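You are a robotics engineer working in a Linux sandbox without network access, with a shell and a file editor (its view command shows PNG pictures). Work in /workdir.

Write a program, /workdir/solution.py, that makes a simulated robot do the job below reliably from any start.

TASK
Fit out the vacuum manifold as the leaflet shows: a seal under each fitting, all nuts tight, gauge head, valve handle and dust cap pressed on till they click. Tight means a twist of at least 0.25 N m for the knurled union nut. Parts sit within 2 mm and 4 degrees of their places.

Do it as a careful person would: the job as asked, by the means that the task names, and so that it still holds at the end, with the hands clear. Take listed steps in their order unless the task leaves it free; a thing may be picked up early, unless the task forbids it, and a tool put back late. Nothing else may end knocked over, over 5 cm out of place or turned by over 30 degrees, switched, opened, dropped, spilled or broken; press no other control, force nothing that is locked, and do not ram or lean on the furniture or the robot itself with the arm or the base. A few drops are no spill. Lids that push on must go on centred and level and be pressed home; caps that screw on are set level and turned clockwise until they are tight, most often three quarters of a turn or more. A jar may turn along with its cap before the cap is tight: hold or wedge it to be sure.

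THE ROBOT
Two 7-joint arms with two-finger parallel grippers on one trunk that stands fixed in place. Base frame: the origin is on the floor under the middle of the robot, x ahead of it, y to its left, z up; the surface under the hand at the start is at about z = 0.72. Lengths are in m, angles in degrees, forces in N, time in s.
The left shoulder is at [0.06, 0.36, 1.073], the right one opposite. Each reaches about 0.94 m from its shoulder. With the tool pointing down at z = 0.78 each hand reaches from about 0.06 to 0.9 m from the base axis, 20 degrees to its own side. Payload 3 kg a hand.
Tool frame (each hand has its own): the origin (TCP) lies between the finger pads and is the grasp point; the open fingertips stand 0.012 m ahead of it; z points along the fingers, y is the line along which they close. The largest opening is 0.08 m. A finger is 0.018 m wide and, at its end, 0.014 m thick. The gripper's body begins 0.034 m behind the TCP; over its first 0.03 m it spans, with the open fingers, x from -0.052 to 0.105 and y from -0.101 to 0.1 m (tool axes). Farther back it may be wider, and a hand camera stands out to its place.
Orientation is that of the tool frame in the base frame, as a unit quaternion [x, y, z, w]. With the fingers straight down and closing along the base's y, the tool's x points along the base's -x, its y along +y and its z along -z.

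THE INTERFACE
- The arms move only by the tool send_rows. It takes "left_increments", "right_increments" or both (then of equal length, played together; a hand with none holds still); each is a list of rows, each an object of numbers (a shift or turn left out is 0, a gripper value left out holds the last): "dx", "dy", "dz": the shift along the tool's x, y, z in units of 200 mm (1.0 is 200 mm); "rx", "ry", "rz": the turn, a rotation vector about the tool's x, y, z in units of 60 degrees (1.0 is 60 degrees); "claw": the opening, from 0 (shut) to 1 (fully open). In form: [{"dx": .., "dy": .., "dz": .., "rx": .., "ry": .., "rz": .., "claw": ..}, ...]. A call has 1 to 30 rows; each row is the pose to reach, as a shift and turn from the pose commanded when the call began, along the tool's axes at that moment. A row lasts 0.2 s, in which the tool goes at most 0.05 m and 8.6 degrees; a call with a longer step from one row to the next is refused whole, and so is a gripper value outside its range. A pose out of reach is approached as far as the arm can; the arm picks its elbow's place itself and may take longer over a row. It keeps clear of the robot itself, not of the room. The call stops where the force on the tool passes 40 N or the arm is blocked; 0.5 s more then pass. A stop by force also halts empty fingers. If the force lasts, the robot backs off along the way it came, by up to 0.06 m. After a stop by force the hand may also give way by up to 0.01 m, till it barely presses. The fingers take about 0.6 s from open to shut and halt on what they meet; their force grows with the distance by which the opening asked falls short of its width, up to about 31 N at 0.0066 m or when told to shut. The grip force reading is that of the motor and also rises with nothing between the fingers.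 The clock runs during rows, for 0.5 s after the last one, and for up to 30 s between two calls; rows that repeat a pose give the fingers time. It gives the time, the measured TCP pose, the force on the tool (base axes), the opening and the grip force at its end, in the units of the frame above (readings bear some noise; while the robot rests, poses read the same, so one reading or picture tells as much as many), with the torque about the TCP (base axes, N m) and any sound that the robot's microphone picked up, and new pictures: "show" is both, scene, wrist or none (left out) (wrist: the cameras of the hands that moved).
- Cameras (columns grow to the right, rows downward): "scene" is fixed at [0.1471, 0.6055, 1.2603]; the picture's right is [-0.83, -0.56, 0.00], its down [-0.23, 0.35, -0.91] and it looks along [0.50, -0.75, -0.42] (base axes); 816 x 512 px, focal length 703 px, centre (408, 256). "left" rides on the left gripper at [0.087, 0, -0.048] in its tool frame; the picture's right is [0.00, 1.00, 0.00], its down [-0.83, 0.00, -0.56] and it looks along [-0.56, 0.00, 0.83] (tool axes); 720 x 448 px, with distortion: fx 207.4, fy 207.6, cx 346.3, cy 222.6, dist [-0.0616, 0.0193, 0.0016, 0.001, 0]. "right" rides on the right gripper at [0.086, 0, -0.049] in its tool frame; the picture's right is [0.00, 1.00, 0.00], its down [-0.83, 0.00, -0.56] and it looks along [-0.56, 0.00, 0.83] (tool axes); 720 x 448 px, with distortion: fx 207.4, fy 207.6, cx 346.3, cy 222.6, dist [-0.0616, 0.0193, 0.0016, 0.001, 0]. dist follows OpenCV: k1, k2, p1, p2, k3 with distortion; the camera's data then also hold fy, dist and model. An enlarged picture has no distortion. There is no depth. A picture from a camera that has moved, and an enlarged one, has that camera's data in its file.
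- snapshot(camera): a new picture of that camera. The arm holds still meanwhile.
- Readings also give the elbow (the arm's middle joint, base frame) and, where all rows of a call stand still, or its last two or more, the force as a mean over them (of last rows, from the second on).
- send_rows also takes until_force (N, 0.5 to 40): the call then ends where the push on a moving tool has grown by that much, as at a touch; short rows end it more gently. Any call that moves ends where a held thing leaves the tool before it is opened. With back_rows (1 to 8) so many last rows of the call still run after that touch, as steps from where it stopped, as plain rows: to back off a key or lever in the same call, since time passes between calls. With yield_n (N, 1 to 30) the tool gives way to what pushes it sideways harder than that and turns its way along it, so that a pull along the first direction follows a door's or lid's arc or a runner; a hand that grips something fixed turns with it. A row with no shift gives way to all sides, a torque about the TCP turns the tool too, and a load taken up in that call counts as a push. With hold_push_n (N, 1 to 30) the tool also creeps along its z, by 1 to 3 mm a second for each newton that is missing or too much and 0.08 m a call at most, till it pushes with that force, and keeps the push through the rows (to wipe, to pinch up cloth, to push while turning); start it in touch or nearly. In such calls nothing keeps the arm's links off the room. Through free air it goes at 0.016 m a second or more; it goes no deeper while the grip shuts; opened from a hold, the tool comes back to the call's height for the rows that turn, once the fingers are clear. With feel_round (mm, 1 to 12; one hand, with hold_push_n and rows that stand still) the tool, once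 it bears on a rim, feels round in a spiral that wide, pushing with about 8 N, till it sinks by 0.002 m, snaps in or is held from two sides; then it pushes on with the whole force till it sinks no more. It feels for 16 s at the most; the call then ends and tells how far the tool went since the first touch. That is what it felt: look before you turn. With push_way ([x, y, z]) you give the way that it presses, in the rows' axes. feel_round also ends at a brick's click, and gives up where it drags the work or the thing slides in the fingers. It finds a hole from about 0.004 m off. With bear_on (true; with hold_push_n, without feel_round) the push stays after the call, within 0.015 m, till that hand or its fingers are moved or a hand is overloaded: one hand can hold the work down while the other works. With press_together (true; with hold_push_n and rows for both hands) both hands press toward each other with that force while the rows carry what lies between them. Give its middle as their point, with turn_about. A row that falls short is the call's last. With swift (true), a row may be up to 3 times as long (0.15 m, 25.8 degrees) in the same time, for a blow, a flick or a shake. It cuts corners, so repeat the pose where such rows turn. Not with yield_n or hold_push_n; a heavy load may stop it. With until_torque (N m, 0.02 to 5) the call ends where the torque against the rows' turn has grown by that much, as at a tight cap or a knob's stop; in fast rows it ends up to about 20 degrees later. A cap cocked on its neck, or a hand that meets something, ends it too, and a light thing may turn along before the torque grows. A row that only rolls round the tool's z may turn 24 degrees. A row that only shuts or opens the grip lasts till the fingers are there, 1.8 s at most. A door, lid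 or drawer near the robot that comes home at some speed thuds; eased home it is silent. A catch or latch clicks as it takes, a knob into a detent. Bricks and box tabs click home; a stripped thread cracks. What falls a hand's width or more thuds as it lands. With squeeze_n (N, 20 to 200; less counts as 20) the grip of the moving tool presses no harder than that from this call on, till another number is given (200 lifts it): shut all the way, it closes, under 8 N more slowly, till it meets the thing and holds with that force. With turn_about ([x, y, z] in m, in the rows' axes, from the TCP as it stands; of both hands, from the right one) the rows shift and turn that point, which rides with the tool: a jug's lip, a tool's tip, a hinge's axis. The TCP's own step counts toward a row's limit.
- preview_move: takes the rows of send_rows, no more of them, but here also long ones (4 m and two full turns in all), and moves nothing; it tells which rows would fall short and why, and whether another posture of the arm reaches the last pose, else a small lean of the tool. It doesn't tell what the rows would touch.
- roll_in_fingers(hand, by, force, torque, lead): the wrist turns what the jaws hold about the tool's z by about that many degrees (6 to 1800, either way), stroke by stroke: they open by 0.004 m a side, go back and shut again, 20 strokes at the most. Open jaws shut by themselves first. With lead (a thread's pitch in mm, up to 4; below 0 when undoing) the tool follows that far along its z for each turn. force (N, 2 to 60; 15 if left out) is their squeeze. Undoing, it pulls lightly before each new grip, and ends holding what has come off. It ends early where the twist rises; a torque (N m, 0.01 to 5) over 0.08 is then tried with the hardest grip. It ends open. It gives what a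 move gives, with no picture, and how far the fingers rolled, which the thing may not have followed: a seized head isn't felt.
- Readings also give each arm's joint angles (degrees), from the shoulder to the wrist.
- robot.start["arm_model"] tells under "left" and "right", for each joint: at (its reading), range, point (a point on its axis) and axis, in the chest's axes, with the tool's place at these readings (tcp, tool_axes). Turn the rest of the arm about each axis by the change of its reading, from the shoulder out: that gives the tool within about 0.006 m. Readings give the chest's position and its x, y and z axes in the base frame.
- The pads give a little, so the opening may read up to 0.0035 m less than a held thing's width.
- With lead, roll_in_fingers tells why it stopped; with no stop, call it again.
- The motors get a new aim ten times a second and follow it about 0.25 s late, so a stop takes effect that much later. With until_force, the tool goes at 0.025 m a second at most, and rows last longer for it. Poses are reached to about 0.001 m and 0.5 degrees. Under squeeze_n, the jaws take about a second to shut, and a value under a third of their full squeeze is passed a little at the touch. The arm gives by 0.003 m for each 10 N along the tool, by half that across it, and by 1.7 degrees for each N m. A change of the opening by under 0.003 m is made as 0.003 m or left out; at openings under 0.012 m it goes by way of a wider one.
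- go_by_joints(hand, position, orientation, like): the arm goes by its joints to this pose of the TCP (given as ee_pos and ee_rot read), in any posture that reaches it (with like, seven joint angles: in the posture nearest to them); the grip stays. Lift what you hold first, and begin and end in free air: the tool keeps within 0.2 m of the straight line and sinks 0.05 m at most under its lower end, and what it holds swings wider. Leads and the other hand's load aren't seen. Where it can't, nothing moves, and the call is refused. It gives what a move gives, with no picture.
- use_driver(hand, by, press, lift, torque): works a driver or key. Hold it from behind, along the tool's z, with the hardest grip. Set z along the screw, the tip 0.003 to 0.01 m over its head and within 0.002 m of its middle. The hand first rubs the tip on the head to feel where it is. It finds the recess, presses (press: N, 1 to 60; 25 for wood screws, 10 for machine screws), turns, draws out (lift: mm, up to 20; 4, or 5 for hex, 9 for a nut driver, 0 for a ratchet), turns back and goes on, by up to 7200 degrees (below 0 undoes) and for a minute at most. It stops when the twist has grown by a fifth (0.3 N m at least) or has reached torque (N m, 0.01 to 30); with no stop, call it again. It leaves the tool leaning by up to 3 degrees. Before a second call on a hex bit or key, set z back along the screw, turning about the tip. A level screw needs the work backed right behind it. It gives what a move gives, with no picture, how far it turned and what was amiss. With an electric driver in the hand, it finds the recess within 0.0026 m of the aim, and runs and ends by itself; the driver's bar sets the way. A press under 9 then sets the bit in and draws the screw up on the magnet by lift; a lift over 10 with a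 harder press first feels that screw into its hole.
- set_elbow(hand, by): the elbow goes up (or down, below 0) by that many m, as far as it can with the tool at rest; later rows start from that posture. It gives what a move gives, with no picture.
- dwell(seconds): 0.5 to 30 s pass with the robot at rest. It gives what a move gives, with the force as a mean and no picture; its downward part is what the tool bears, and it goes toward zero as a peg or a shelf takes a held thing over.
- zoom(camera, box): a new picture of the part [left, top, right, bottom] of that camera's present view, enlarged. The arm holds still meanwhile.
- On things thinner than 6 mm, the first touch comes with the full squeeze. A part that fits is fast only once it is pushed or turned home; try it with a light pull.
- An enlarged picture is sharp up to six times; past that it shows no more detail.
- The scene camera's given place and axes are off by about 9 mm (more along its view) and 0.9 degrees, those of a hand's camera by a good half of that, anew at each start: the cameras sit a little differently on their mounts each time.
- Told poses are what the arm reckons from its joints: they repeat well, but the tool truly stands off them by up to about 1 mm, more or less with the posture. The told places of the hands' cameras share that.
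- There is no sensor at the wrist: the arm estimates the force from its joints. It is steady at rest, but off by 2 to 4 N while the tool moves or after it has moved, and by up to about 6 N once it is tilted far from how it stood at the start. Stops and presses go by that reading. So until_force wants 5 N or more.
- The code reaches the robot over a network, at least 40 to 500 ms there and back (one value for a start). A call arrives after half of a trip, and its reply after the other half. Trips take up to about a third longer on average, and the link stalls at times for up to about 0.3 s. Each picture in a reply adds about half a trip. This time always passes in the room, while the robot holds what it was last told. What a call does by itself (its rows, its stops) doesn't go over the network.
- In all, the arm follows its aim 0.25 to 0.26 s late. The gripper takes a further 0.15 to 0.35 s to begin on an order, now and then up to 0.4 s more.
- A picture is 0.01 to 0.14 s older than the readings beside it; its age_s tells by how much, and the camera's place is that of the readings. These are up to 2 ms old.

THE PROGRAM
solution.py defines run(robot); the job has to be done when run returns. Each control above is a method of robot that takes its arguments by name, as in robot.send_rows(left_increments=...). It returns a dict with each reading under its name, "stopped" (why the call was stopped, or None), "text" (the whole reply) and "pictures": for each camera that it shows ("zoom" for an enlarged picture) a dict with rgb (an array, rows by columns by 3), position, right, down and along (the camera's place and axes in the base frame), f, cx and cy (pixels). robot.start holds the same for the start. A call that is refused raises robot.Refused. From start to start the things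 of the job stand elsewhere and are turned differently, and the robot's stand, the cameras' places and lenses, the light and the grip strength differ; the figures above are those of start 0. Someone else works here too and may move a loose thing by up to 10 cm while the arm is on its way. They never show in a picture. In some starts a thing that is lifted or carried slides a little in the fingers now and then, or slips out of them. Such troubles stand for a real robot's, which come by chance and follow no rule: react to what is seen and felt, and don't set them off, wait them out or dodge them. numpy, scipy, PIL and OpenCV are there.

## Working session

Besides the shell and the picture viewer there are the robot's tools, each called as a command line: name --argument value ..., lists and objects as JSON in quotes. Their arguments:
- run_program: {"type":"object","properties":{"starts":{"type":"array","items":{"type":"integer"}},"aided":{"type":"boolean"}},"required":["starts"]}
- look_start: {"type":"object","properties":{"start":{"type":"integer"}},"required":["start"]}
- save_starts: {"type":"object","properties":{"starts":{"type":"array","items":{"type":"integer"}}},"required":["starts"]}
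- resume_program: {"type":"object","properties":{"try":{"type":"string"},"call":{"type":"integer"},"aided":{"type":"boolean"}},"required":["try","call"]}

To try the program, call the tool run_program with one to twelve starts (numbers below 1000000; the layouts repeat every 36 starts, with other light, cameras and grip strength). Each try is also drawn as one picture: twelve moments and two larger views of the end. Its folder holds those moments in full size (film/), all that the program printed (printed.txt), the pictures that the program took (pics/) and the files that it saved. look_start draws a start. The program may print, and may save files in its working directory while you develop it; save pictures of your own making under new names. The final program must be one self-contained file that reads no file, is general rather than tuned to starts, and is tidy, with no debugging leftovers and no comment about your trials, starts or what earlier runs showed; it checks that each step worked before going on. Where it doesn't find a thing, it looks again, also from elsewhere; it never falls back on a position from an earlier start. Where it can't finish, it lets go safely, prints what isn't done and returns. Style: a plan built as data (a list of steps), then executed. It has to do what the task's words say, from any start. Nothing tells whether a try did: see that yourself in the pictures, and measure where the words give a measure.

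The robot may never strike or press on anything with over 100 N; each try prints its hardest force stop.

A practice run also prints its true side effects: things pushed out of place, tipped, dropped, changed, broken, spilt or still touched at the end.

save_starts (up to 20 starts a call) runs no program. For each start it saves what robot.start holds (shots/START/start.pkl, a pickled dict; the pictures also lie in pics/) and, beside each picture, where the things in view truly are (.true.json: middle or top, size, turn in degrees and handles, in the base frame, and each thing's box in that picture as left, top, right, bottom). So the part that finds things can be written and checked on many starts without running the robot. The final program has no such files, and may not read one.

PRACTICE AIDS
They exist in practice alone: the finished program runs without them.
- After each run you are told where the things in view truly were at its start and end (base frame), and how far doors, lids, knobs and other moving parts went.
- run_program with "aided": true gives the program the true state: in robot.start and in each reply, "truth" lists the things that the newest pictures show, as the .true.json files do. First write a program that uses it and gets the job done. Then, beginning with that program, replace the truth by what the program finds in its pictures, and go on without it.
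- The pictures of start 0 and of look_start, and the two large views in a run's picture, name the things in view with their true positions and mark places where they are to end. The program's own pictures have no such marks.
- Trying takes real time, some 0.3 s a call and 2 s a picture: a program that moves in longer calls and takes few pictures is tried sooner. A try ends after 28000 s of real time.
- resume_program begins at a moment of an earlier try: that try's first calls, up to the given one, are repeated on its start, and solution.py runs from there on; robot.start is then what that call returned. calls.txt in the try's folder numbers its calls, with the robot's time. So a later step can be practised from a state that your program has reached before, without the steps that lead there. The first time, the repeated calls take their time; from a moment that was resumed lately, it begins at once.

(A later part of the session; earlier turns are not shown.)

```bash
cd /workdir && wc -l src/*.py && cat mk.sh && cat ed.py && cat src/a_head.py src/b_shape.py
```

```text
   75 src/a_head.py
  162 src/b_shape.py
  220 src/c_view.py
  295 src/d_bench.py
  299 src/e_arm.py
  160 src/f_choice.py
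  519 src/g_job.py
 1730 total
#!/bin/sh
cd /workdir; cat src/*.py > solution.py; for f in "$@"; do cat dev/$f.py >> solution.py; done; python3 -m py_compile solution.py
def sub(f,a,b,n=1):
    s=open(f).read(); assert s.count(a)>=1,(f,a); assert n==0 or s.count(a)==n,(f,a,s.count(a)); open(f,'w').write(s.replace(a,b))
def between(f,start,end,new):
    s=open(f).read(); i=s.index(start); j=s.index(end,i+1) if end else len(s); open(f,'w').write(s[:i]+new+s[j:])
A,B,C,D,EA,F,G=['/workdir/src/'+n+'.py' for n in 'a_head b_shape c_view d_bench e_arm f_choice g_job'.split()]
"""Fit out the vacuum manifold: four seals, four fittings, four union nuts and three push-on tops.

Every part is a turned shape, so it is found by laying its outline on the edges in the hand cameras' pictures.
Grasps and paths are checked against a height map of the bench. The job itself is the list that plan() returns.
"""
import contextlib
import copy
import functools
import itertools
from collections import Counter
from dataclasses import dataclass, field, replace

import cv2
import numpy as np
from scipy.ndimage import maximum_filter1d
from scipy.optimize import least_squares
from scipy.spatial import ConvexHull, Delaunay, cKDTree
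from scipy.spatial.transform import Rotation

MM = 0.001
AHEAD, LEFT, UP = np.eye(3)
TABLE = 0.72


class Trouble(Exception):
    """Something did not go as planned; the step is taken up again from what can be seen."""


class Lost(Trouble):
    """A part is no longer where it was known to be."""

    def __init__(self, text, near):
        super().__init__(text)
        self.near = np.array([*near[:2], TABLE])


def unit(v):
    v = np.asarray(v, float)
    return v / np.linalg.norm(v, axis=-1, keepdims=True)


def spin(vector):
    """The rotation matrix of a rotation vector given in degrees."""
    return Rotation.from_rotvec(vector, degrees=True).as_matrix()


def angle_between(a, b):
    return float(np.degrees(np.arctan2(np.linalg.norm(np.cross(a, b)), np.dot(a, b))))


def across(axis):
    """Two unit vectors square to the axis and to each other."""
    u = unit(np.cross(axis, LEFT if abs(axis[1]) < 0.8 else AHEAD))
    return u, np.cross(axis, u)


def bearing(degrees):
    """The level unit vector at that angle from straight ahead."""
    a = np.radians(degrees)
    return np.stack([np.cos(a), np.sin(a), np.zeros_like(a)], axis=-1)


def apart(a, b):
    """The distance between points as seen from above."""
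    return np.linalg.norm((np.asarray(a) - np.asarray(b))[..., :2], axis=-1)


def lattice(*ways):
    """All shifts made of steps along some directions; each way is (direction, reach, step)."""
    shifts = np.zeros((1, 3))
    for direction, reach, step in ways:
        count = int(round(reach / step))
        shifts = (shifts[:, None] + np.arange(-count, count + 1)[:, None] * step * np.asarray(direction, float)).reshape(-1, 3)
    return shifts


# ---------------------------------------------------------------- the parts' shapes

RIM, LOBED = "rim", "lobed"
LOBES, LOBE_RISE = 8, 1.1 * MM
GREY = (0.08, 0.045)


class Shape:
    """A turned body. Each section is a closed line of (radius, height) in mm; a third entry marks a crisp or a lobed rim."""

    CELL = 0.1 * MM

    def __init__(self, *sections):
        self.sections = sections
        lines = [np.array([p[:2] for p in section], float) * MM for section in sections]
        self.corners = np.vstack(lines)
        self.rims = [(p[0] * MM, p[1] * MM, p[2] == LOBED) for section in sections for p in section if len(p) > 2]
        self.radius, self.height = self.corners.max(axis=0)
        self.lowest = self.corners[:, 1].min()
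        self.middle = (self.height + self.lowest) / 2
        self.phase = 0.0
        solid = np.zeros((np.array([self.height - self.lowest, self.radius]) / self.CELL).astype(int) + 3, np.uint8)
        for line in lines:
            cv2.fillPoly(solid, [np.round((line - [0, self.lowest]) / self.CELL + [0, 1]).astype(np.int32)], 1)
        self.solid = cv2.erode(solid, np.ones((3, 3), np.uint8)).astype(bool)
        sides = [(a, b) for line in lines for a, b in zip(line, np.roll(line, -1, axis=0))]
        self.walls = [(a, b) for a, b in sides if b[1] - a[1] > 2.5 * MM and min(a[0], b[0]) > 0]
        rings = np.vstack([np.linspace(a, b, int(np.linalg.norm(b - a) / MM) + 2)[1:] for a, b in sides])
        self.skin = np.vstack([r * bearing(np.linspace(0, 360, int(2 * np.pi * r / MM) + 2)) + h * UP for r, h in rings])

    def under(self, other, height):
        """This shape with another one set on it at that height."""
        return Shape(*self.sections, *([(p[0], p[1] + height / MM, *p[2:]) for p in section] for section in other.sections))

    def variants(self, count):
        """The shape at several turns of its lobes, if it has any."""
        if not any(lobed for _, _, lobed in self.rims):
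            return [self]
        shapes = [copy.copy(self) for _ in range(count)]
        for k, shape in enumerate(shapes):
            shape.phase = 2 * np.pi * k / count
        return shapes

    def surface(self, base, axis):
        return base + self.skin @ np.array([*across(axis), axis])

    def lift(self, axis):
        """How high the base is when the shape rests on a level surface with this axis."""
        return float(np.max(self.corners[:, 0] * np.hypot(axis[0], axis[1]) - self.corners[:, 1] * axis[2]))

    def meets(self, other):
        """How high over the other shape's base this one's is when, 2 mm off centre, it comes down on it."""
        under = np.where(self.solid.any(axis=0), self.solid.argmax(axis=0), 1e6)
        over = maximum_filter1d(np.where(other.solid.any(axis=0), len(other.solid) - other.solid[::-1].argmax(axis=0), -1e6), 41)
        return max(top - bottom for top, bottom in zip(over, under)) * self.CELL + other.lowest - self.lowest

    def hides(self, base, axis, points, eye):
        """Which of the points this body hides from the eye."""
        ray = unit(eye - points)
        start = points - base
        reach = np.hypot(self.radius, self.height - self.middle)
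        nearest = np.sum((self.middle * axis - start) * ray, axis=1)
        first = np.maximum(nearest - reach, 0.35 * MM)
        steps = first[:, None] + np.maximum(nearest + reach - first, 0)[:, None] * np.linspace(0, 1, 48) ** 1.5
        h = (start @ axis)[:, None] + steps * (ray @ axis)[:, None]
        squared = np.sum(start ** 2, axis=1)[:, None] + 2 * steps * np.sum(start * ray, axis=1)[:, None] + steps ** 2
        r = np.sqrt(np.maximum(squared - h * h, 0))
        row = np.clip((h - self.lowest) / self.CELL + 1.5, 0, self.solid.shape[0] - 1).astype(int)
        col = np.minimum(r / self.CELL + 0.5, self.solid.shape[1] - 1).astype(int)
        return self.solid[row, col].any(axis=1)

    def outline(self, base, axis, eye, step):
        """Points about a step apart, with their tangents, along the rims and flanks that the eye sees."""
        u, v = across(axis)
        points, tangents = [], []
        for r, h, lobed in self.rims:
            a = np.linspace(0, 2 * np.pi, max(12, int(2 * np.pi * r / step)), endpoint=False)[:, None]
            out, wave = np.cos(a) * u + np.sin(a) * v, LOBES * a + self.phase
            points.append(base + h * axis + (r + lobed * LOBE_RISE * (1 + np.cos(wave))) * out)
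            tangents.append(unit(r * (np.cos(a) * v - np.sin(a) * u) - lobed * LOBE_RISE * LOBES * np.sin(wave) * out))
        rise = (eye - base) @ axis
        off = np.linalg.norm(eye - base - rise * axis) + 1e-9
        u = (eye - base - rise * axis) / off
        v = np.cross(axis, u)
        for (r0, h0), (r1, h1) in self.walls:
            cos = (r0 + (r1 - r0) / (h1 - h0) * (rise - h0)) / off
            if abs(cos) < 0.9:
                count = max(2, int((h1 - h0) / step))
                t = (np.arange(count)[:, None] + 0.5) / count
                for side in (-1, 1):
                    out = cos * u + side * np.sqrt(1 - cos * cos) * v
                    run = (r1 - r0) * out + (h1 - h0) * axis
                    points.append(base + r0 * out + h0 * axis + t * run)
                    tangents.append(np.tile(unit(run), (count, 1)))
        points, tangents = np.vstack(points), np.vstack(tangents)
        seen = ~self.hides(base, axis, points, eye)
        return points[seen], tangents[seen]


@dataclass(eq=False)
class Kind:
    name: str
    shape: Shape
    seat: float          # mm from the port's top up to its base, once it is set on
    tint: tuple = GREY   # log(red / green) and log(blue / green), against the table's
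    width: float = 19    # mm across, where the pads hold it
    holds: tuple = ()    # mm over its base at which it may be held, the best first
    lying: float = 90    # degrees that its axis leans when it lies on its side; 0 if it always falls flat
    slides: float = 0    # mm over its seat from which it slides down by itself
    sinks: float = 0     # mm that it goes down when it is made fast
    sure: float = 0.3    # the score at which a close fit is believed

    def likeness(self, tint):
        """How well a tint, paler or deeper, matches this kind's."""
        own, seen = np.subtract(self.tint, GREY), np.subtract(tint, GREY)
        depth = np.clip(seen @ own / (own @ own + 1e-9), 0.35, 1.8)
        return float(np.exp(-np.sum((seen - depth * own) ** 2) / (0.12 + 0.15 * depth * np.linalg.norm(own)) ** 2))

    def resting_axes(self):
        """Upright, upside down if its ends are alike in width, and on its side in many directions."""
        lean = np.radians(self.lying)
        sideways = np.sin(lean) * bearing(np.arange(0, 360, 15.0)) + np.cos(lean) * UP
        return [UP, *[-UP] * (self.lying == 90), *sideways] if lean else [UP]


FLANGE = [(0, 4.5), (10.5, 4.5), (10.5, 0.8, RIM), (11.3, 0, RIM), (15, 0), (15.5, 0.5, RIM), (15.5, 6.4, RIM), (15, 7, RIM)]
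PORT = Kind("port", Shape([
    (10.35, -14), (16, -14), (16, -12.5), (17, -11.75, RIM), (17, -1.4, RIM), (16.1, -0.5, RIM), (15.55, 0, RIM), (11.3, 0, RIM),
    (10.35, -1.1, RIM)]), seat=0)
SEAL = Kind("seal", Shape([
    (7.95, 0.5), (8.4, 0), (9.25, 0, RIM), (10.05, 1, RIM), (10.05, 4), (13.35, 4, RIM), (15.05, 6, RIM), (13.35, 8, RIM),
    (10.05, 8, RIM), (10.05, 11, RIM), (9.25, 12, RIM), (8.4, 12), (7.95, 11.5, RIM)]), seat=-4, width=30, holds=(6,), lying=0)
SENSOR = Kind("sensor tube", Shape(FLANGE + [
    (9.5, 7, RIM), (9.5, 39, RIM), (8.5, 40, RIM), (6, 40.5, RIM), (6, 53, RIM), (5, 54, RIM), (0, 54)]),
    seat=4, holds=(27, 21, 33, 36), lying=100.4)
VALVE = Kind("vent valve", Shape(FLANGE + [
    (9.5, 7, RIM), (9.5, 31, RIM), (8.5, 32, RIM), (4, 32.4, RIM), (4, 47, RIM), (3, 48, RIM), (0, 48)]),
    seat=4, tint=(0.25, -0.4), holds=(23, 19, 27), lying=103.7)
BARB = Kind("hose barb", Shape(FLANGE + [
    (9.5, 7, RIM), (9.5, 23, RIM), (8.5, 24, RIM), (6.9, 24.3, RIM), (5.9, 30), (6.9, 30.3, RIM), (5.9, 36), (6.9, 36.3, RIM),
    (5.9, 42), (6.9, 42.3, RIM), (5.9, 48), (6.9, 48.3, RIM), (5.8, 54, RIM), (4.25, 54, RIM), (4.25, 44), (0, 44)]),
    seat=4, tint=(0.5, -0.21), holds=(19, 17), lying=101.5)
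STUB = Kind("blanking stub", Shape(FLANGE + [
    (8.5, 7, RIM), (8.5, 16), (9.3, 16), (9.3, 33.5), (8.4, 33.5, RIM), (7.85, 34, RIM), (0, 34)]),
    seat=4, tint=(-0.25, 0.45), holds=(24, 20, 29), lying=103)
NUT = Kind("union nut", Shape([
    (18.5, 0, RIM), (21.4, 0), (22, 0.6, RIM), (22, 2), (22.7, 2), (22.7, 20.5), (22, 20.5), (22, 21.75, RIM), (20.95, 22.8, RIM),
    (11.1, 22.8, RIM), (10.15, 21.85, RIM), (10.15, 19.6, RIM), (18.5, 19)]),
    seat=-2.7, width=45.5, holds=(12, 16, 19), slides=5, sinks=5.3)
HEAD = Kind("gauge head", Shape([
    (0, 13), (6.3, 13), (6.3, 0, RIM), (18.6, 0), (19, 0.35, RIM), (19, 13.1, RIM), (18.6, 14), (19, 14.75, RIM), (19, 38.6, RIM),
    (18, 39.8, RIM), (17.55, 40.5), (17.55, 42.15, RIM), (16.05, 43.7, RIM), (3.05, 44, RIM), (2.45, 44.8, RIM), (0, 44.8)]),
    seat=49.3, tint=(-0.19, -0.16), width=38, holds=(26, 20, 34), sinks=5.5)
HANDLE = Kind("valve handle", Shape([
    (0, 11), (4.2, 11), (4.2, 0, RIM), (9, 0, RIM), (9, 3), (15.5, 3, LOBED), (15.5, 5), (15.5, 7), (15.5, 9), (15.5, 11), (15.5, 13),
    (15.5, 13.5, LOBED), (15.4, 14, RIM), (8.5, 14, RIM), (8, 15, RIM), (0, 15)]),
    seat=42.5, width=35, holds=(8.5, 11), sinks=2, sure=0.2)
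CAP = Kind("dust cap", Shape([
    (0, 16), (7, 16), (7, 0, RIM), (9.7, 0), (10.3, 0.65, RIM), (10.3, 16, RIM), (10, 17), (10.3, 18), (10.3, 18.75, RIM),
    (9.05, 20, RIM), (0, 20)]), seat=42.8, tint=(0.72, 0.02), width=20.6, holds=(11, 15), sinks=1)
STOCK = 4 * [SEAL, NUT] + [SENSOR, VALVE, BARB, STUB, HEAD, HANDLE, CAP]
```

```bash
cd /workdir && cat src/g_job.py
```

```text
# ---------------------------------------------------------------- the job

TILES = [np.array([x, y, TABLE]) for y, xs in ((-0.5, (0.45, 0.65, 0.87)), (-0.19, (0.87, 0.65, 0.45)), (0.12, (0.45, 0.65, 0.87)))
         for x in xs]
TALLEST = 55 * MM  # of the loose parts
TIGHT = 0.33       # N m; what the task asks, and a margin
RUN_DOWN = 800     # degrees that a nut turns at least before it can be tight
NUDGES = 1.2 * MM * np.array([0 * UP, 0 * UP, LEFT, -LEFT, AHEAD, -AHEAD])  # of the aim, while a part does not go on
LABELS = ("GAUGE", "VENT", "PUMP", "SPARE")


class Job:
    def __init__(self, robot):
        self.arms = self.right, self.left = Arm(robot, "right"), Arm(robot, "left")
        self.bench = self.table = None
        self.suspect = None  # where a part was last lost
        self.whim = 0.0      # grows with each failure of a step, so that it is tried another way

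    # Getting about

    def overhead(self):
        """What to keep above on the way: all that is known, and any loose part that may have been put elsewhere."""
        known = self.bench.relief().widened(HEADROOM).heights if self.bench else np.full(Relief.SIZE, TABLE + 0.2)
        return Relief(np.maximum(known, TABLE + TALLEST + 0.05 * self.whim))

    def park(self, arm):
        if np.linalg.norm(arm.pose.point - arm.home.point) > 0.02:
            arm.go_home(self.overhead())

    def ready(self, arm):
        """Clear the other arm out of the way, and bring this one into a good posture."""
        self.park(self.left if arm is self.right else self.right)
        if arm.wound:
            self.park(arm)

    def reaches(self, arm, *poses):
        self.ready(arm)
        return arm.reaches(*poses)

    def approach(self, arm, pose, opening=None):
        self.ready(arm)
        arm.travel(pose, self.overhead(), opening)

    def bring(self, arm, pose, opening=None):
        self.approach(arm, pose, opening)
        if arm.wound:
            self.approach(arm, pose, opening)
        if np.linalg.norm(arm.point - pose.point) > 15 * MM:
            raise Trouble(f"the {arm.side} arm falls short")

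    def bring_over(self, arm, point, height, turn):
        """Bring a hand's camera to where it sees a point well."""
        yaw = turn + (arm.heading(point) if turn % 180 else 0)
        pose = arm.within_reach(Pose(point + height * UP - 0.025 * bearing(yaw), yaw), 0.02)
        self.approach(arm, pose.raised(max(0.0, HEADROOM - self.overhead().gap(arm.points(pose, FULL_OPENING)))), FULL_OPENING)

    def overlook(self, spots, turn=0, height=0.33):
        """Pictures of the table round the spots, from high up."""
        views = []
        for spot in spots:
            arm = self.left if spot[1] > 0.05 else self.right
            self.bring_over(arm, spot, height, -turn * arm.sign)
            views.append(arm.look(spot, height + 0.07))
        return views

    # Finding things

    def survey(self):
        """Find the manifold, learn how the cameras sit, and find the parts."""
        views = self.overlook([tile + self.whim * np.array([-0.1, 0.1, 0]) for tile in TILES])
        for arm in self.arms:
            arm.camera.table = np.median([view.logs(1.0)[::4, ::4] for view in views if view.camera is arm.camera], axis=(0, 1, 2))
        ports = find_ports([view for view in views if view.camera is self.right.camera])
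        if ports is None:
            raise Trouble("the manifold is not to be seen")
        self.bench = Bench(ports, views)
        for arm, pair in ((self.left, ports[:2]), (self.right, ports[1:3])):
            close = []
            for height, turn in ((0.17, 1), (0.09, -70), (0.09, 1), (0.09, 70)):
                self.bring_over(arm, pair.mean(axis=0), height, turn)
                close.append(arm.look(pair.mean(axis=0), 0.13))
            ports = calibrate(close, ports)
        for view in views:
            view.remount(view.camera.mount)
        self.bench = Bench(ports, views)
        for again in (False, False, True):
            more = self.overlook(TILES, 180) if again and self.bench.missing() else []
            identify(self.bench, views + more, upright=True)
        self.bench.note_strangers(views)
        self.table = Delaunay([point[:2] for point in (*TILES, *(part.fit.base for part in self.bench.loose()))])

    def search(self):
        """Look for what is missing: round the place where it was lost, then all over, each from two sides."""
        near = [] if self.suspect is None else [self.suspect]
        for port, stack in enumerate(self.bench.stacks):
            if near and not stack[-1].fast and apart(stack[0].fit.base, self.suspect) < 0.06:
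                self.bring_over(self.right, stack[-1].fit.base, stack[-1].fit.shape.height + 0.05, 0)
                self.confirm(self.right, port)
        views = []
        for spots, turn in ((near, 0), (near, 180), (TILES, 0), (TILES, 180)):
            if spots and self.bench.missing():
                fresh = self.overlook(spots, turn)
                self.recheck(fresh)
                identify(self.bench, fresh, plainly=True)
                views += fresh
        identify(self.bench, views, upright=True, plainly=True, among_strangers=True)
        identify(self.bench, views)
        if self.bench.missing():
            self.bench.mistaken.clear()
        self.suspect = None

    def recheck(self, views):
        """Forget the places of loose parts that the pictures no longer show there. Gives those places."""
        left = []
        for part in self.bench.loose():
            showing = [view for view in views if view.shows(part.fit.centre, 30)]
            screens = showing and [self.bench.relief([part], strange=0).screen]
            fits = [locate(view, part.fit, level(4 * MM), screens=screens) for view in showing]
            if fits and max(fit.share for fit in fits) > 0.6 and best(fits).score < 0.75 * part.kind.sure:
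                left.append(part.fit.base)
                part.fit = None
        return left

    def glance(self, part):
        """Look from above at a part and those round it, and find any that have been moved. Tells whether the part is there."""
        views = self.overlook([np.array([*part.fit.base[:2], TABLE])], height=0.24)
        left = self.recheck(views)
        if left:
            identify(self.bench, views, plainly=True)
            self.suspect = np.array([*left[0][:2], TABLE])
            self.search()
        return bool(part.fit)

    def inspect(self, arm, part):
        """Look closely at a loose part."""
        shape, old = part.kind.shape, part.fit
        view = arm.look(old.centre, max(2 * shape.radius, shape.height) + 30 * MM)
        screens = [self.bench.relief([part], strange=0).screen]
        turns = [] if abs(old.axis[2]) > 0.985 else [10 * UP]
        fit = locate(view, old, level(10 * MM), turns, screens)
        if part.kind.lying == 90:
            fit = unless(fit, locate(view, old.turned(-old.axis), level(10 * MM), turns, screens))
        fit = unless(fit, locate(view, fit, [*level(2 * MM), 3 * MM * UP], 5 * np.array(across(fit.axis)), screens))
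        if fit.score < part.kind.sure + 0.2 * (part.kind.likeness(view.tint(fit, screens)) < 0.2):
            self.bench.mistaken.append(old)
            part.fit = None
            raise Lost(f"the {part.kind.name} is not where it was", old.centre)
        part.fit = fit

    def measure_load(self, arm):
        """See how the held part sits in the fingers."""
        shape, (x, y, z) = arm.held.shape, arm.axes.T
        guess = arm.held.carried(arm.point, arm.axes)
        view = arm.look(guess.centre, np.hypot(2 * shape.radius, shape.height) + 12 * MM)
        fit = locate(view, guess, [4 * MM * x, 0.7 * MM * y, 4 * MM * z], [2.5 * y])
        for turn in (0, -12, 12, -24, 24):
            if fit.score < 1.3 * arm.load.kind.sure:
                fit = best([fit, locate(view, guess.turned(spin(turn * y) @ guess.axis), [12 * MM * x, MM * y, 12 * MM * z], [4 * y])])
        if fit.score < 0.85 * arm.load.kind.sure:
            raise Trouble(f"the {arm.load.kind.name} is not to be made out in the fingers")
        arm.held = fit.within(arm.point, arm.axes)
        return fit

    def confirm(self, arm, port):
        """See that the topmost part on a port sits where it should. If not, it counts as loose or lost."""
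        stack = self.bench.stacks[port]
        part = stack.pop()
        seat = part.fit
        view = arm.look(seat.centre, np.hypot(2 * seat.shape.radius, seat.shape.height) + 20 * MM)
        screens = [self.bench.pile(port).screen, self.bench.relief([*stack, part], strange=0).screen]
        fit = locate(view, seat, [*level(1.5 * MM), 5 * MM * UP], [2.5 * AHEAD, 2.5 * LEFT], screens)
        if fit.score < part.kind.sure:
            part.fit, part.fast = None, False
            raise Lost(f"the {part.kind.name} is not on port {LABELS[port]}", seat.base)
        if apart(fit.centre, seat.centre) > 4 * MM or abs(fit.centre[2] - seat.centre[2]) > 2.5 * MM or angle_between(fit.axis, UP) > 4:
            part.fit, part.fast = fit, False
            raise Trouble(f"the {part.kind.name} sits askew on port {LABELS[port]}")
        stack.append(part)

    # Carrying things

    def room_at(self, part, strange=STRANGE, more=()):
        own = [part] + [other for stack in self.bench.stacks for other in stack if apart(other.fit.base, part.fit.base) < 0.02]
        return Room(self.bench.relief(own, strange, more), [other.fit for other in own], self.whim)

    def room_on(self, port, coming, leaving=()):
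        stack = self.bench.stacks[port]
        return Room(self.bench.relief([*stack, *leaving]), [part.fit for part in stack] + coming, self.whim)

    def free_spot(self, near, roomy=False, leaving=()):
        """A spot of the table in easy reach of both hands, with room round it; a roomy one has room for a hand that leans low."""
        grid = Relief.grid(5).astype(float)
        taken = self.bench.relief(leaving).heights[::5, ::5] > TABLE + MM
        room = cv2.distanceTransform((~taken).astype(np.uint8), cv2.DIST_L2, 5) * 5 * MM
        strain = sum(np.maximum(np.abs(apart(grid, arm.shoulder) - 0.58) - 0.17, 0) for arm in self.arms)
        cramp = np.maximum(0.14 + 0.1 * roomy - (grid - self.bench.ports[0]) @ self.bench.front, 0)
        worth = np.minimum(room, 0.08 + 0.05 * roomy) - (strain + cramp) / (1 + 3 * roomy) - (self.table.find_simplex(grid[..., :2]) < 0)
        worth -= 0.05 * apart(grid, near + self.whim * bearing(1000 * self.whim))
        return grid[np.unravel_index(worth.argmax(), worth.shape)]

    def aside(self, part):
        """An ending that puts a part down on a free spot. It is the dearer the more often that was done."""
        fallen = part.fit.axis[2] < 0.7
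        spot, room = self.free_spot(part.fit.base, fallen, [part]), Room(self.bench.relief([part]), whim=self.whim)

        def ending(arm, held):
            give = room.setting_down(arm, part.kind, held, spot, fallen)
            return give and replace(give, cost=give.cost + 2 * DETOUR_COST * part.detours)
        return ending

    def cost_of_taking(self, part, room):
        ways = carries(self.arms, part, room, [lambda arm, held: Choice(0, arm, None, 0)])
        return ways[0][0] if ways else np.inf

    def plan_carry(self, part, endings):
        """How to take a part and how to be rid of it. None if no hand gets at it."""
        for strange in (STRANGE, 0.02, 0)[:3 if self.whim else 2]:
            for _, take, give in carries(self.arms, part, self.room_at(part, strange), endings)[:12]:
                if self.reaches(take.arm, take.pose.raised(0.1), take.pose, give.pose):
                    return take, give
        return None

    def pick(self, part, take):
        arm, planned = take.arm, part.fit
        top = planned.shape.surface(planned.base, planned.axis)[:, 2].max()
        hover = top + 12 * MM - arm.points(take.pose, take.opening)[:, 2].min()
        self.bring(arm, take.pose.raised(hover), take.opening)
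        self.inspect(arm, part)
        if np.linalg.norm(part.fit.centre - planned.centre) > 4 * MM or angle_between(part.fit.axis, planned.axis) > 10:
            raise Trouble(f"the {part.kind.name} lies otherwise than it seemed")
        pose = take.pose.shifted(part.fit.centre - planned.centre)
        arm.aim(pose.raised(hover), 2 * MM)
        arm.take_stand()
        arm.feel(pose, 10)
        if arm.point[2] > pose.point[2] + 2.5 * MM:
            raise Trouble(f"something is in the way of the {part.kind.name}")
        arm.aim(pose, 0.8 * MM)
        arm.grip()
        arm.held, part.fit = part.fit.within(arm.point, arm.axes), None
        if not -6 < arm.opening / MM - part.kind.width < 4:
            arm.release(take.opening)
            raise Lost(f"the fingers did not close on the {part.kind.name}", pose.point)
        arm.held = Fit(arm.held.shape, arm.held.base - arm.held.centre[1] * LEFT, unit(arm.held.axis * [1, 0, 1]))
        arm.load = part
        arm.follow([pose.raised(8 * MM)])

    def set_down(self, give):
        arm, part = give.arm, give.arm.load
        self.bring(arm, give.pose.raised(25 * MM))
        arm.feel(give.pose.raised(-6 * MM), 7, 2 * MM)
        arm.release(give.opening)
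        part.fit, part.detours = give.rest, part.detours + 1
        arm.follow([arm.pose.raised(20 * MM)])

    def line_up(self, arm, give, room, pile, rise, screen):
        """Look at the held part and at the pile that it goes on, and give the pose that has its base so high over the pile's."""
        kind, hover = arm.load.kind, arm.pose.point[2] - give.pose.point[2]
        for _ in range(3):
            held = self.measure_load(arm)
            view = arm.look(pile.base + max(0.0, pile.shape.height - 22 * MM) * UP, pile.shape.height + 40 * MM)
            seen = locate(view, pile, level(3 * MM), screens=[held.screen, screen])
            if seen.score < 0.18:
                raise Lost(f"what the {kind.name} goes on is not as it was left", pile.base)
            seat = Fit(kind.shape, seen.base + rise * UP, UP)
            before, give = give, (room.seating(arm, kind, arm.held, seat, 4 * MM, yaws=[give.pose.yaw])
                                  or room.seating(arm, kind, arm.held, seat, 4 * MM))
            if not give:
                raise Trouble(f"the {kind.name} has shifted too far in the fingers")
            if abs(give.pose.lean - before.pose.lean) + abs(give.pose.yaw - before.pose.yaw) < 5:
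                break
            self.bring(arm, give.pose.raised(hover))
        return give

    def lower(self, arm, give, room, under, pile, rise):
        """Lower the held part onto a pile of parts, till its base is so high over the pile's."""
        shape, screen = arm.held.shape, self.bench.relief(under, strange=0).screen
        hover = pile.shape.height - rise + 12 * MM
        rim = pile.base + pile.shape.height * UP + 12 * MM * bearing(np.arange(0, 360, 30))
        eye = give.pose.point + give.pose.axes @ arm.eye
        outlook = next((height for height in hover + np.arange(0, 0.13, 0.01) if screen(rim, eye + height * UP).mean() < 0.3), hover)
        self.bring(arm, give.pose.raised(outlook))
        for nudge in NUDGES:
            give = self.line_up(arm, give, room, pile, rise, screen)
            give.pose = give.pose.shifted(spin(give.pose.yaw * UP) @ nudge)
            engaged = shape.meets(pile.shape) - rise - give.short
            arm.follow([give.pose.raised(hover - 5 * MM)])
            arm.take_stand()
            if not arm.feel(give.pose.raised(engaged + 2.5 * MM), 9):
                arm.aim(give.pose.raised(engaged + 2.5 * MM))
                arm.feel(give.pose.raised(0 if give.short else -4 * MM), 9, 2.5 * MM)
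            if arm.point[2] < give.pose.point[2] + min(0.8 * engaged, 5 * MM):
                return give
            arm.follow([give.pose.raised(outlook)])
        raise Trouble(f"the {arm.load.kind.name} does not go on")

    def mount(self, give, port):
        """Set the held part on a port."""
        arm, stack, pile = give.arm, self.bench.stacks[port], self.bench.pile(port)
        part, seat = arm.load, self.bench.seat(arm.load.kind, port)
        if apart(arm.point, seat.base) > 0.15:
            self.bring(arm, give.pose.shifted(0.08 * self.bench.front + (pile.shape.height + 12 * MM) * UP))
        arm.clicked = False
        give = self.lower(arm, give, self.room_on(port, [seat]), stack, pile, part.kind.seat * MM)
        arm.release(give.opening)
        part.fast, part.turned = arm.clicked, 0.0
        part.fit = self.bench.seat(part.kind, port, part.fast)
        stack.append(part)
        arm.follow([give.pose.raised(25 * MM)])
        self.confirm(arm, port)

    def move(self, part, port=None):
        """Carry a part to a port, or to a better place from which to do so. Tells whether a hand got at it."""
        if not part.fit or not self.glance(part):
            return False
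        endings = [self.aside(part)]
        if port is not None:
            seat = self.bench.seat(part.kind, port)
            room = self.room_on(port, [seat], [part])
            endings.append(lambda arm, held: room.seating(arm, part.kind, held, seat))
        take, give = self.plan_carry(part, endings) or (None, None)
        if take:
            self.pick(part, take)
            if give.rest:
                self.set_down(give)
            else:
                self.mount(give, port)
        return bool(take)

    def draw_out(self, seal):
        """Slide a seal that no hand gets at to a better place, with the sensor tube set on it. Tells whether there was a way."""
        tube = next((part for part in self.bench.loose() if part.kind is SENSOR), None)
        if not tube or not (tube.detours or self.move(tube)):
            return False
        relief, rise = self.bench.relief([seal, tube]), (SENSOR.seat - SEAL.seat) * MM
        room, seat = Room(relief, whim=self.whim), Fit(SENSOR.shape, seal.fit.base + rise * UP, UP)
        for track in tracks(self.arms, self.bench.relief([seal]), seal)[:8]:
            way = self.plan_carry(tube, [lambda arm, held: room.seating(arm, SENSOR, held, seat, 0, track=track)])
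            if way:
                take, give = way
                arm = take.arm
                self.pick(tube, take)
                self.lower(arm, give, room, [seal], seal.fit, rise)
                start = replace(arm.pose, point=arm.point + 0.5 * MM * UP)
                arm.follow([start])
                arm.feel(start.shifted(track[-1]), 12)
                seal.fit = Fit(SEAL.shape, seal.fit.base + (arm.point - start.point) * [1, 1, 0], UP)
                arm.follow([arm.pose.raised(20 * MM)])
                self.measure_load(arm)
                self.put_away(arm)
                return True
        return False

    def put_away(self, arm):
        """Put what a hand holds down on a free spot."""
        spot = self.free_spot(arm.point)
        give = Room(self.bench.relief(), whim=self.whim).setting_down(arm, arm.load.kind, arm.held, spot, True)
        if not (give and self.reaches(arm, give.pose)):
            give, self.suspect = Choice(0, arm, Pose(spot + 25 * MM * UP), FULL_OPENING), spot
        self.set_down(give)

    # The steps

    def clear_way(self):
        """Bring forward the parts that would be shut off by what is on the manifold when their turn comes."""
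        for part in self.bench.loose():
            if part.fit and (part.fit.base - self.bench.ports[0]) @ self.bench.front < 0.12:
                layers = 1 + max(kinds.index(part.kind) for kinds in PILES if part.kind in kinds)
                full = [self.bench.seat(kind, port) for port, kinds in enumerate(PILES) for kind in kinds[:layers]]
                now, later = (self.cost_of_taking(part, self.room_at(part, 0.02, more)) for more in ([], full))
                if later > now + DETOUR_COST:
                    self.move(part)

    def set_on(self, kind, port):
        if self.suspect is not None or not any(part.kind is kind for part in self.bench.loose()):
            self.search()
        parts = sorted((part for part in self.bench.loose() if part.kind is kind), key=lambda part: -part.fit.base @ self.bench.along)
        if not parts:
            raise Trouble(f"no {kind.name} is to be seen")
        part = next((part for part in parts if self.move(part, port)), None)
        if part is None and all(part.fit for part in parts):
            self.make_room(max(parts, key=lambda part: part.fit.score))

    def make_room(self, part):
        """Take away a neighbour that keeps the hands from a part; or else draw the part out, if it is a seal."""
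        near = [other for other in self.bench.loose() if other is not part and apart(other.fit.base, part.fit.base) < 0.2]
        near.sort(key=lambda other: apart(other.fit.base, part.fit.base) + 0.1 * other.detours)

        def free_without(count):
            return self.cost_of_taking(part, Room(self.bench.relief([part, *near[:count]], 0.02), [part.fit])) < np.inf

        if near and free_without(len(near)):
            count = next(count for count in range(1, len(near) + 1) if free_without(count))
            if any(map(self.move, near[count - 1::-1])):
                return
        if not (part.kind is SEAL and (self.draw_out(part) or any(map(self.move, near)))):
            self.bench.mistaken.append(part.fit)
            place, part.fit = part.fit.base, None
            raise Lost(f"no hand gets at the {part.kind.name}", place)

    def tighten(self, kind, port):
        """Turn a nut clockwise, stroke by stroke, till it takes the twist that makes it tight."""
        nut, seat = self.bench.fitted(kind, port), self.bench.seat(kind, port, True)
        room = Room(self.bench.relief(self.bench.stacks[port]), whim=self.whim)
        ways = sweeps(self.arms, room, seat, PORT_TOP + self.bench.pile(port).shape.height)
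        arm, run = next(((arm, run) for arm, run in ways if self.reaches(arm, run[0], run[len(run) // 2], run[-1])), (None, None))
        if not arm:
            raise Trouble(f"no hand can turn the nut on port {LABELS[port]}")
        wrench = Wrench(arm, run, (kind.width + 10) * MM)
        self.bring(arm, run[0].raised(12 * MM), wrench.opening)
        arm.aim(run[0].raised(12 * MM), MM)
        arm.feel(run[0], 12)
        if arm.point[2] > run[0].point[2] + 3 * MM:
            raise Trouble(f"something is in the way of the nut on port {LABELS[port]}")
        limit, proofs = nut.turned + 2 * RUN_DOWN, 0
        while not nut.fast and nut.turned < limit:
            firm, turned = wrench.stroke()
            nut.turned += max(turned, 30)
            proofs = proofs + 1 if (firm or nut.turned > 1.4 * RUN_DOWN) and wrench.strain() > TIGHT else 0
            nut.fast = proofs >= (1 if nut.turned > RUN_DOWN else 3)
        nut.fit = seat
        arm.follow([arm.pose.raised(20 * MM)])
        self.confirm(arm, port)
        if not nut.fast:
            raise Trouble(f"the nut on port {LABELS[port]} does not get tight")

    def press(self, kind, port):
        """Press a top down with the shut fingertips till it clicks."""
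        part = self.bench.fitted(kind, port)
        room, choices = self.room_on(port, []), []
        for arm, lean in itertools.product(self.arms, LEANS[:8]):
            axis = UP @ Pose(UP, 0, lean).axes
            held = Fit(kind.shape, np.array([9 * np.sign(lean), 0, 12]) * MM - (kind.shape.height + 3 * MM) * axis, axis)
            choices.append(room.pose_for(arm, held, part.fit.centre, lean, 0.0))
        push = cheapest(choices)
        if not push:
            raise Trouble(f"no hand can press the {kind.name}")
        arm = push.arm
        self.bring(arm, push.pose.raised(10 * MM), 0.0)
        arm.aim(push.pose, MM)
        arm.clicked = False
        arm.feel(push.pose.raised(-0.036), 37 if self.whim else 33, 1.3 * MM)
        if arm.clicked:
            part.fit, part.fast = self.bench.seat(kind, port, True), True
        arm.follow([push.pose.raised(20 * MM)], 0.05)
        if not part.fast:
            self.confirm(arm, port)
            raise Trouble(f"the {kind.name} did not click")

    def recover(self):
        """Empty the hands."""
        for arm in self.arms:
            arm.come_free()
            if arm.load:
                self.put_away(arm)

    def retire(self):
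        for arm in self.arms:
            self.park(arm)


# ---------------------------------------------------------------- the plan

PILES = ((SEAL, SENSOR, NUT, HEAD), (SEAL, VALVE, NUT, HANDLE), (SEAL, BARB, NUT, CAP), (SEAL, STUB, NUT))


@dataclass(eq=False)
class Step:
    text: str
    action: callable
    kind: Kind = None
    port: int = None
    tried: bool = False

    def done(self, job):
        if self.kind is None:
            return self.tried
        part = job.bench and job.bench.fitted(self.kind, self.port)
        return bool(part) and (part.fast or self.action is Job.set_on)

    def do(self, job):
        self.action(job, *(() if self.kind is None else (self.kind, self.port)))
        self.tried = True


def plan():
    """The leaflet's steps: the seals, the fittings, the nuts, the tops."""
    steps = [Step("find the manifold and the parts", Job.survey), Step("clear the way", Job.clear_way)]
    for layer, finish in enumerate((None, None, ("tighten", Job.tighten), ("press home", Job.press))):
        for port, pile in enumerate(PILES):
            if layer < len(pile):
                what = f"the {pile[layer].name} on port {LABELS[port]}"
                steps.append(Step(f"set {what}", Job.set_on, pile[layer], port))
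                if finish:
                    steps.append(Step(f"{finish[0]} {what}", finish[1], pile[layer], port))
    return steps


def run(robot):
    job, steps, tries, failures = Job(robot), plan(), Counter(), Counter()

    def attempt(text, *actions):
        try:
            for action in actions:
                action(job)
        except (Trouble, robot.Refused) as trouble:
            failures[text] += 1
            job.suspect = getattr(trouble, "near", job.suspect)
            print(f"Trying to {text}: {trouble}.")

    while (step := next((step for step in steps if not step.done(job)), None)) and tries[step] < 12:
        job.whim = 0.2 * max(0, failures[step.text] - 1, tries[step] - 4)
        tries[step] += 1
        attempt(step.text, Job.recover, step.do)
    for _ in range(2):
        attempt("take the hands clear", Job.recover, Job.retire)
    undone = [step.text for step in steps if not step.done(job)]
    print("Not done: " + "; ".join(undone) + "." if undone else "The manifold is fitted out.")
```

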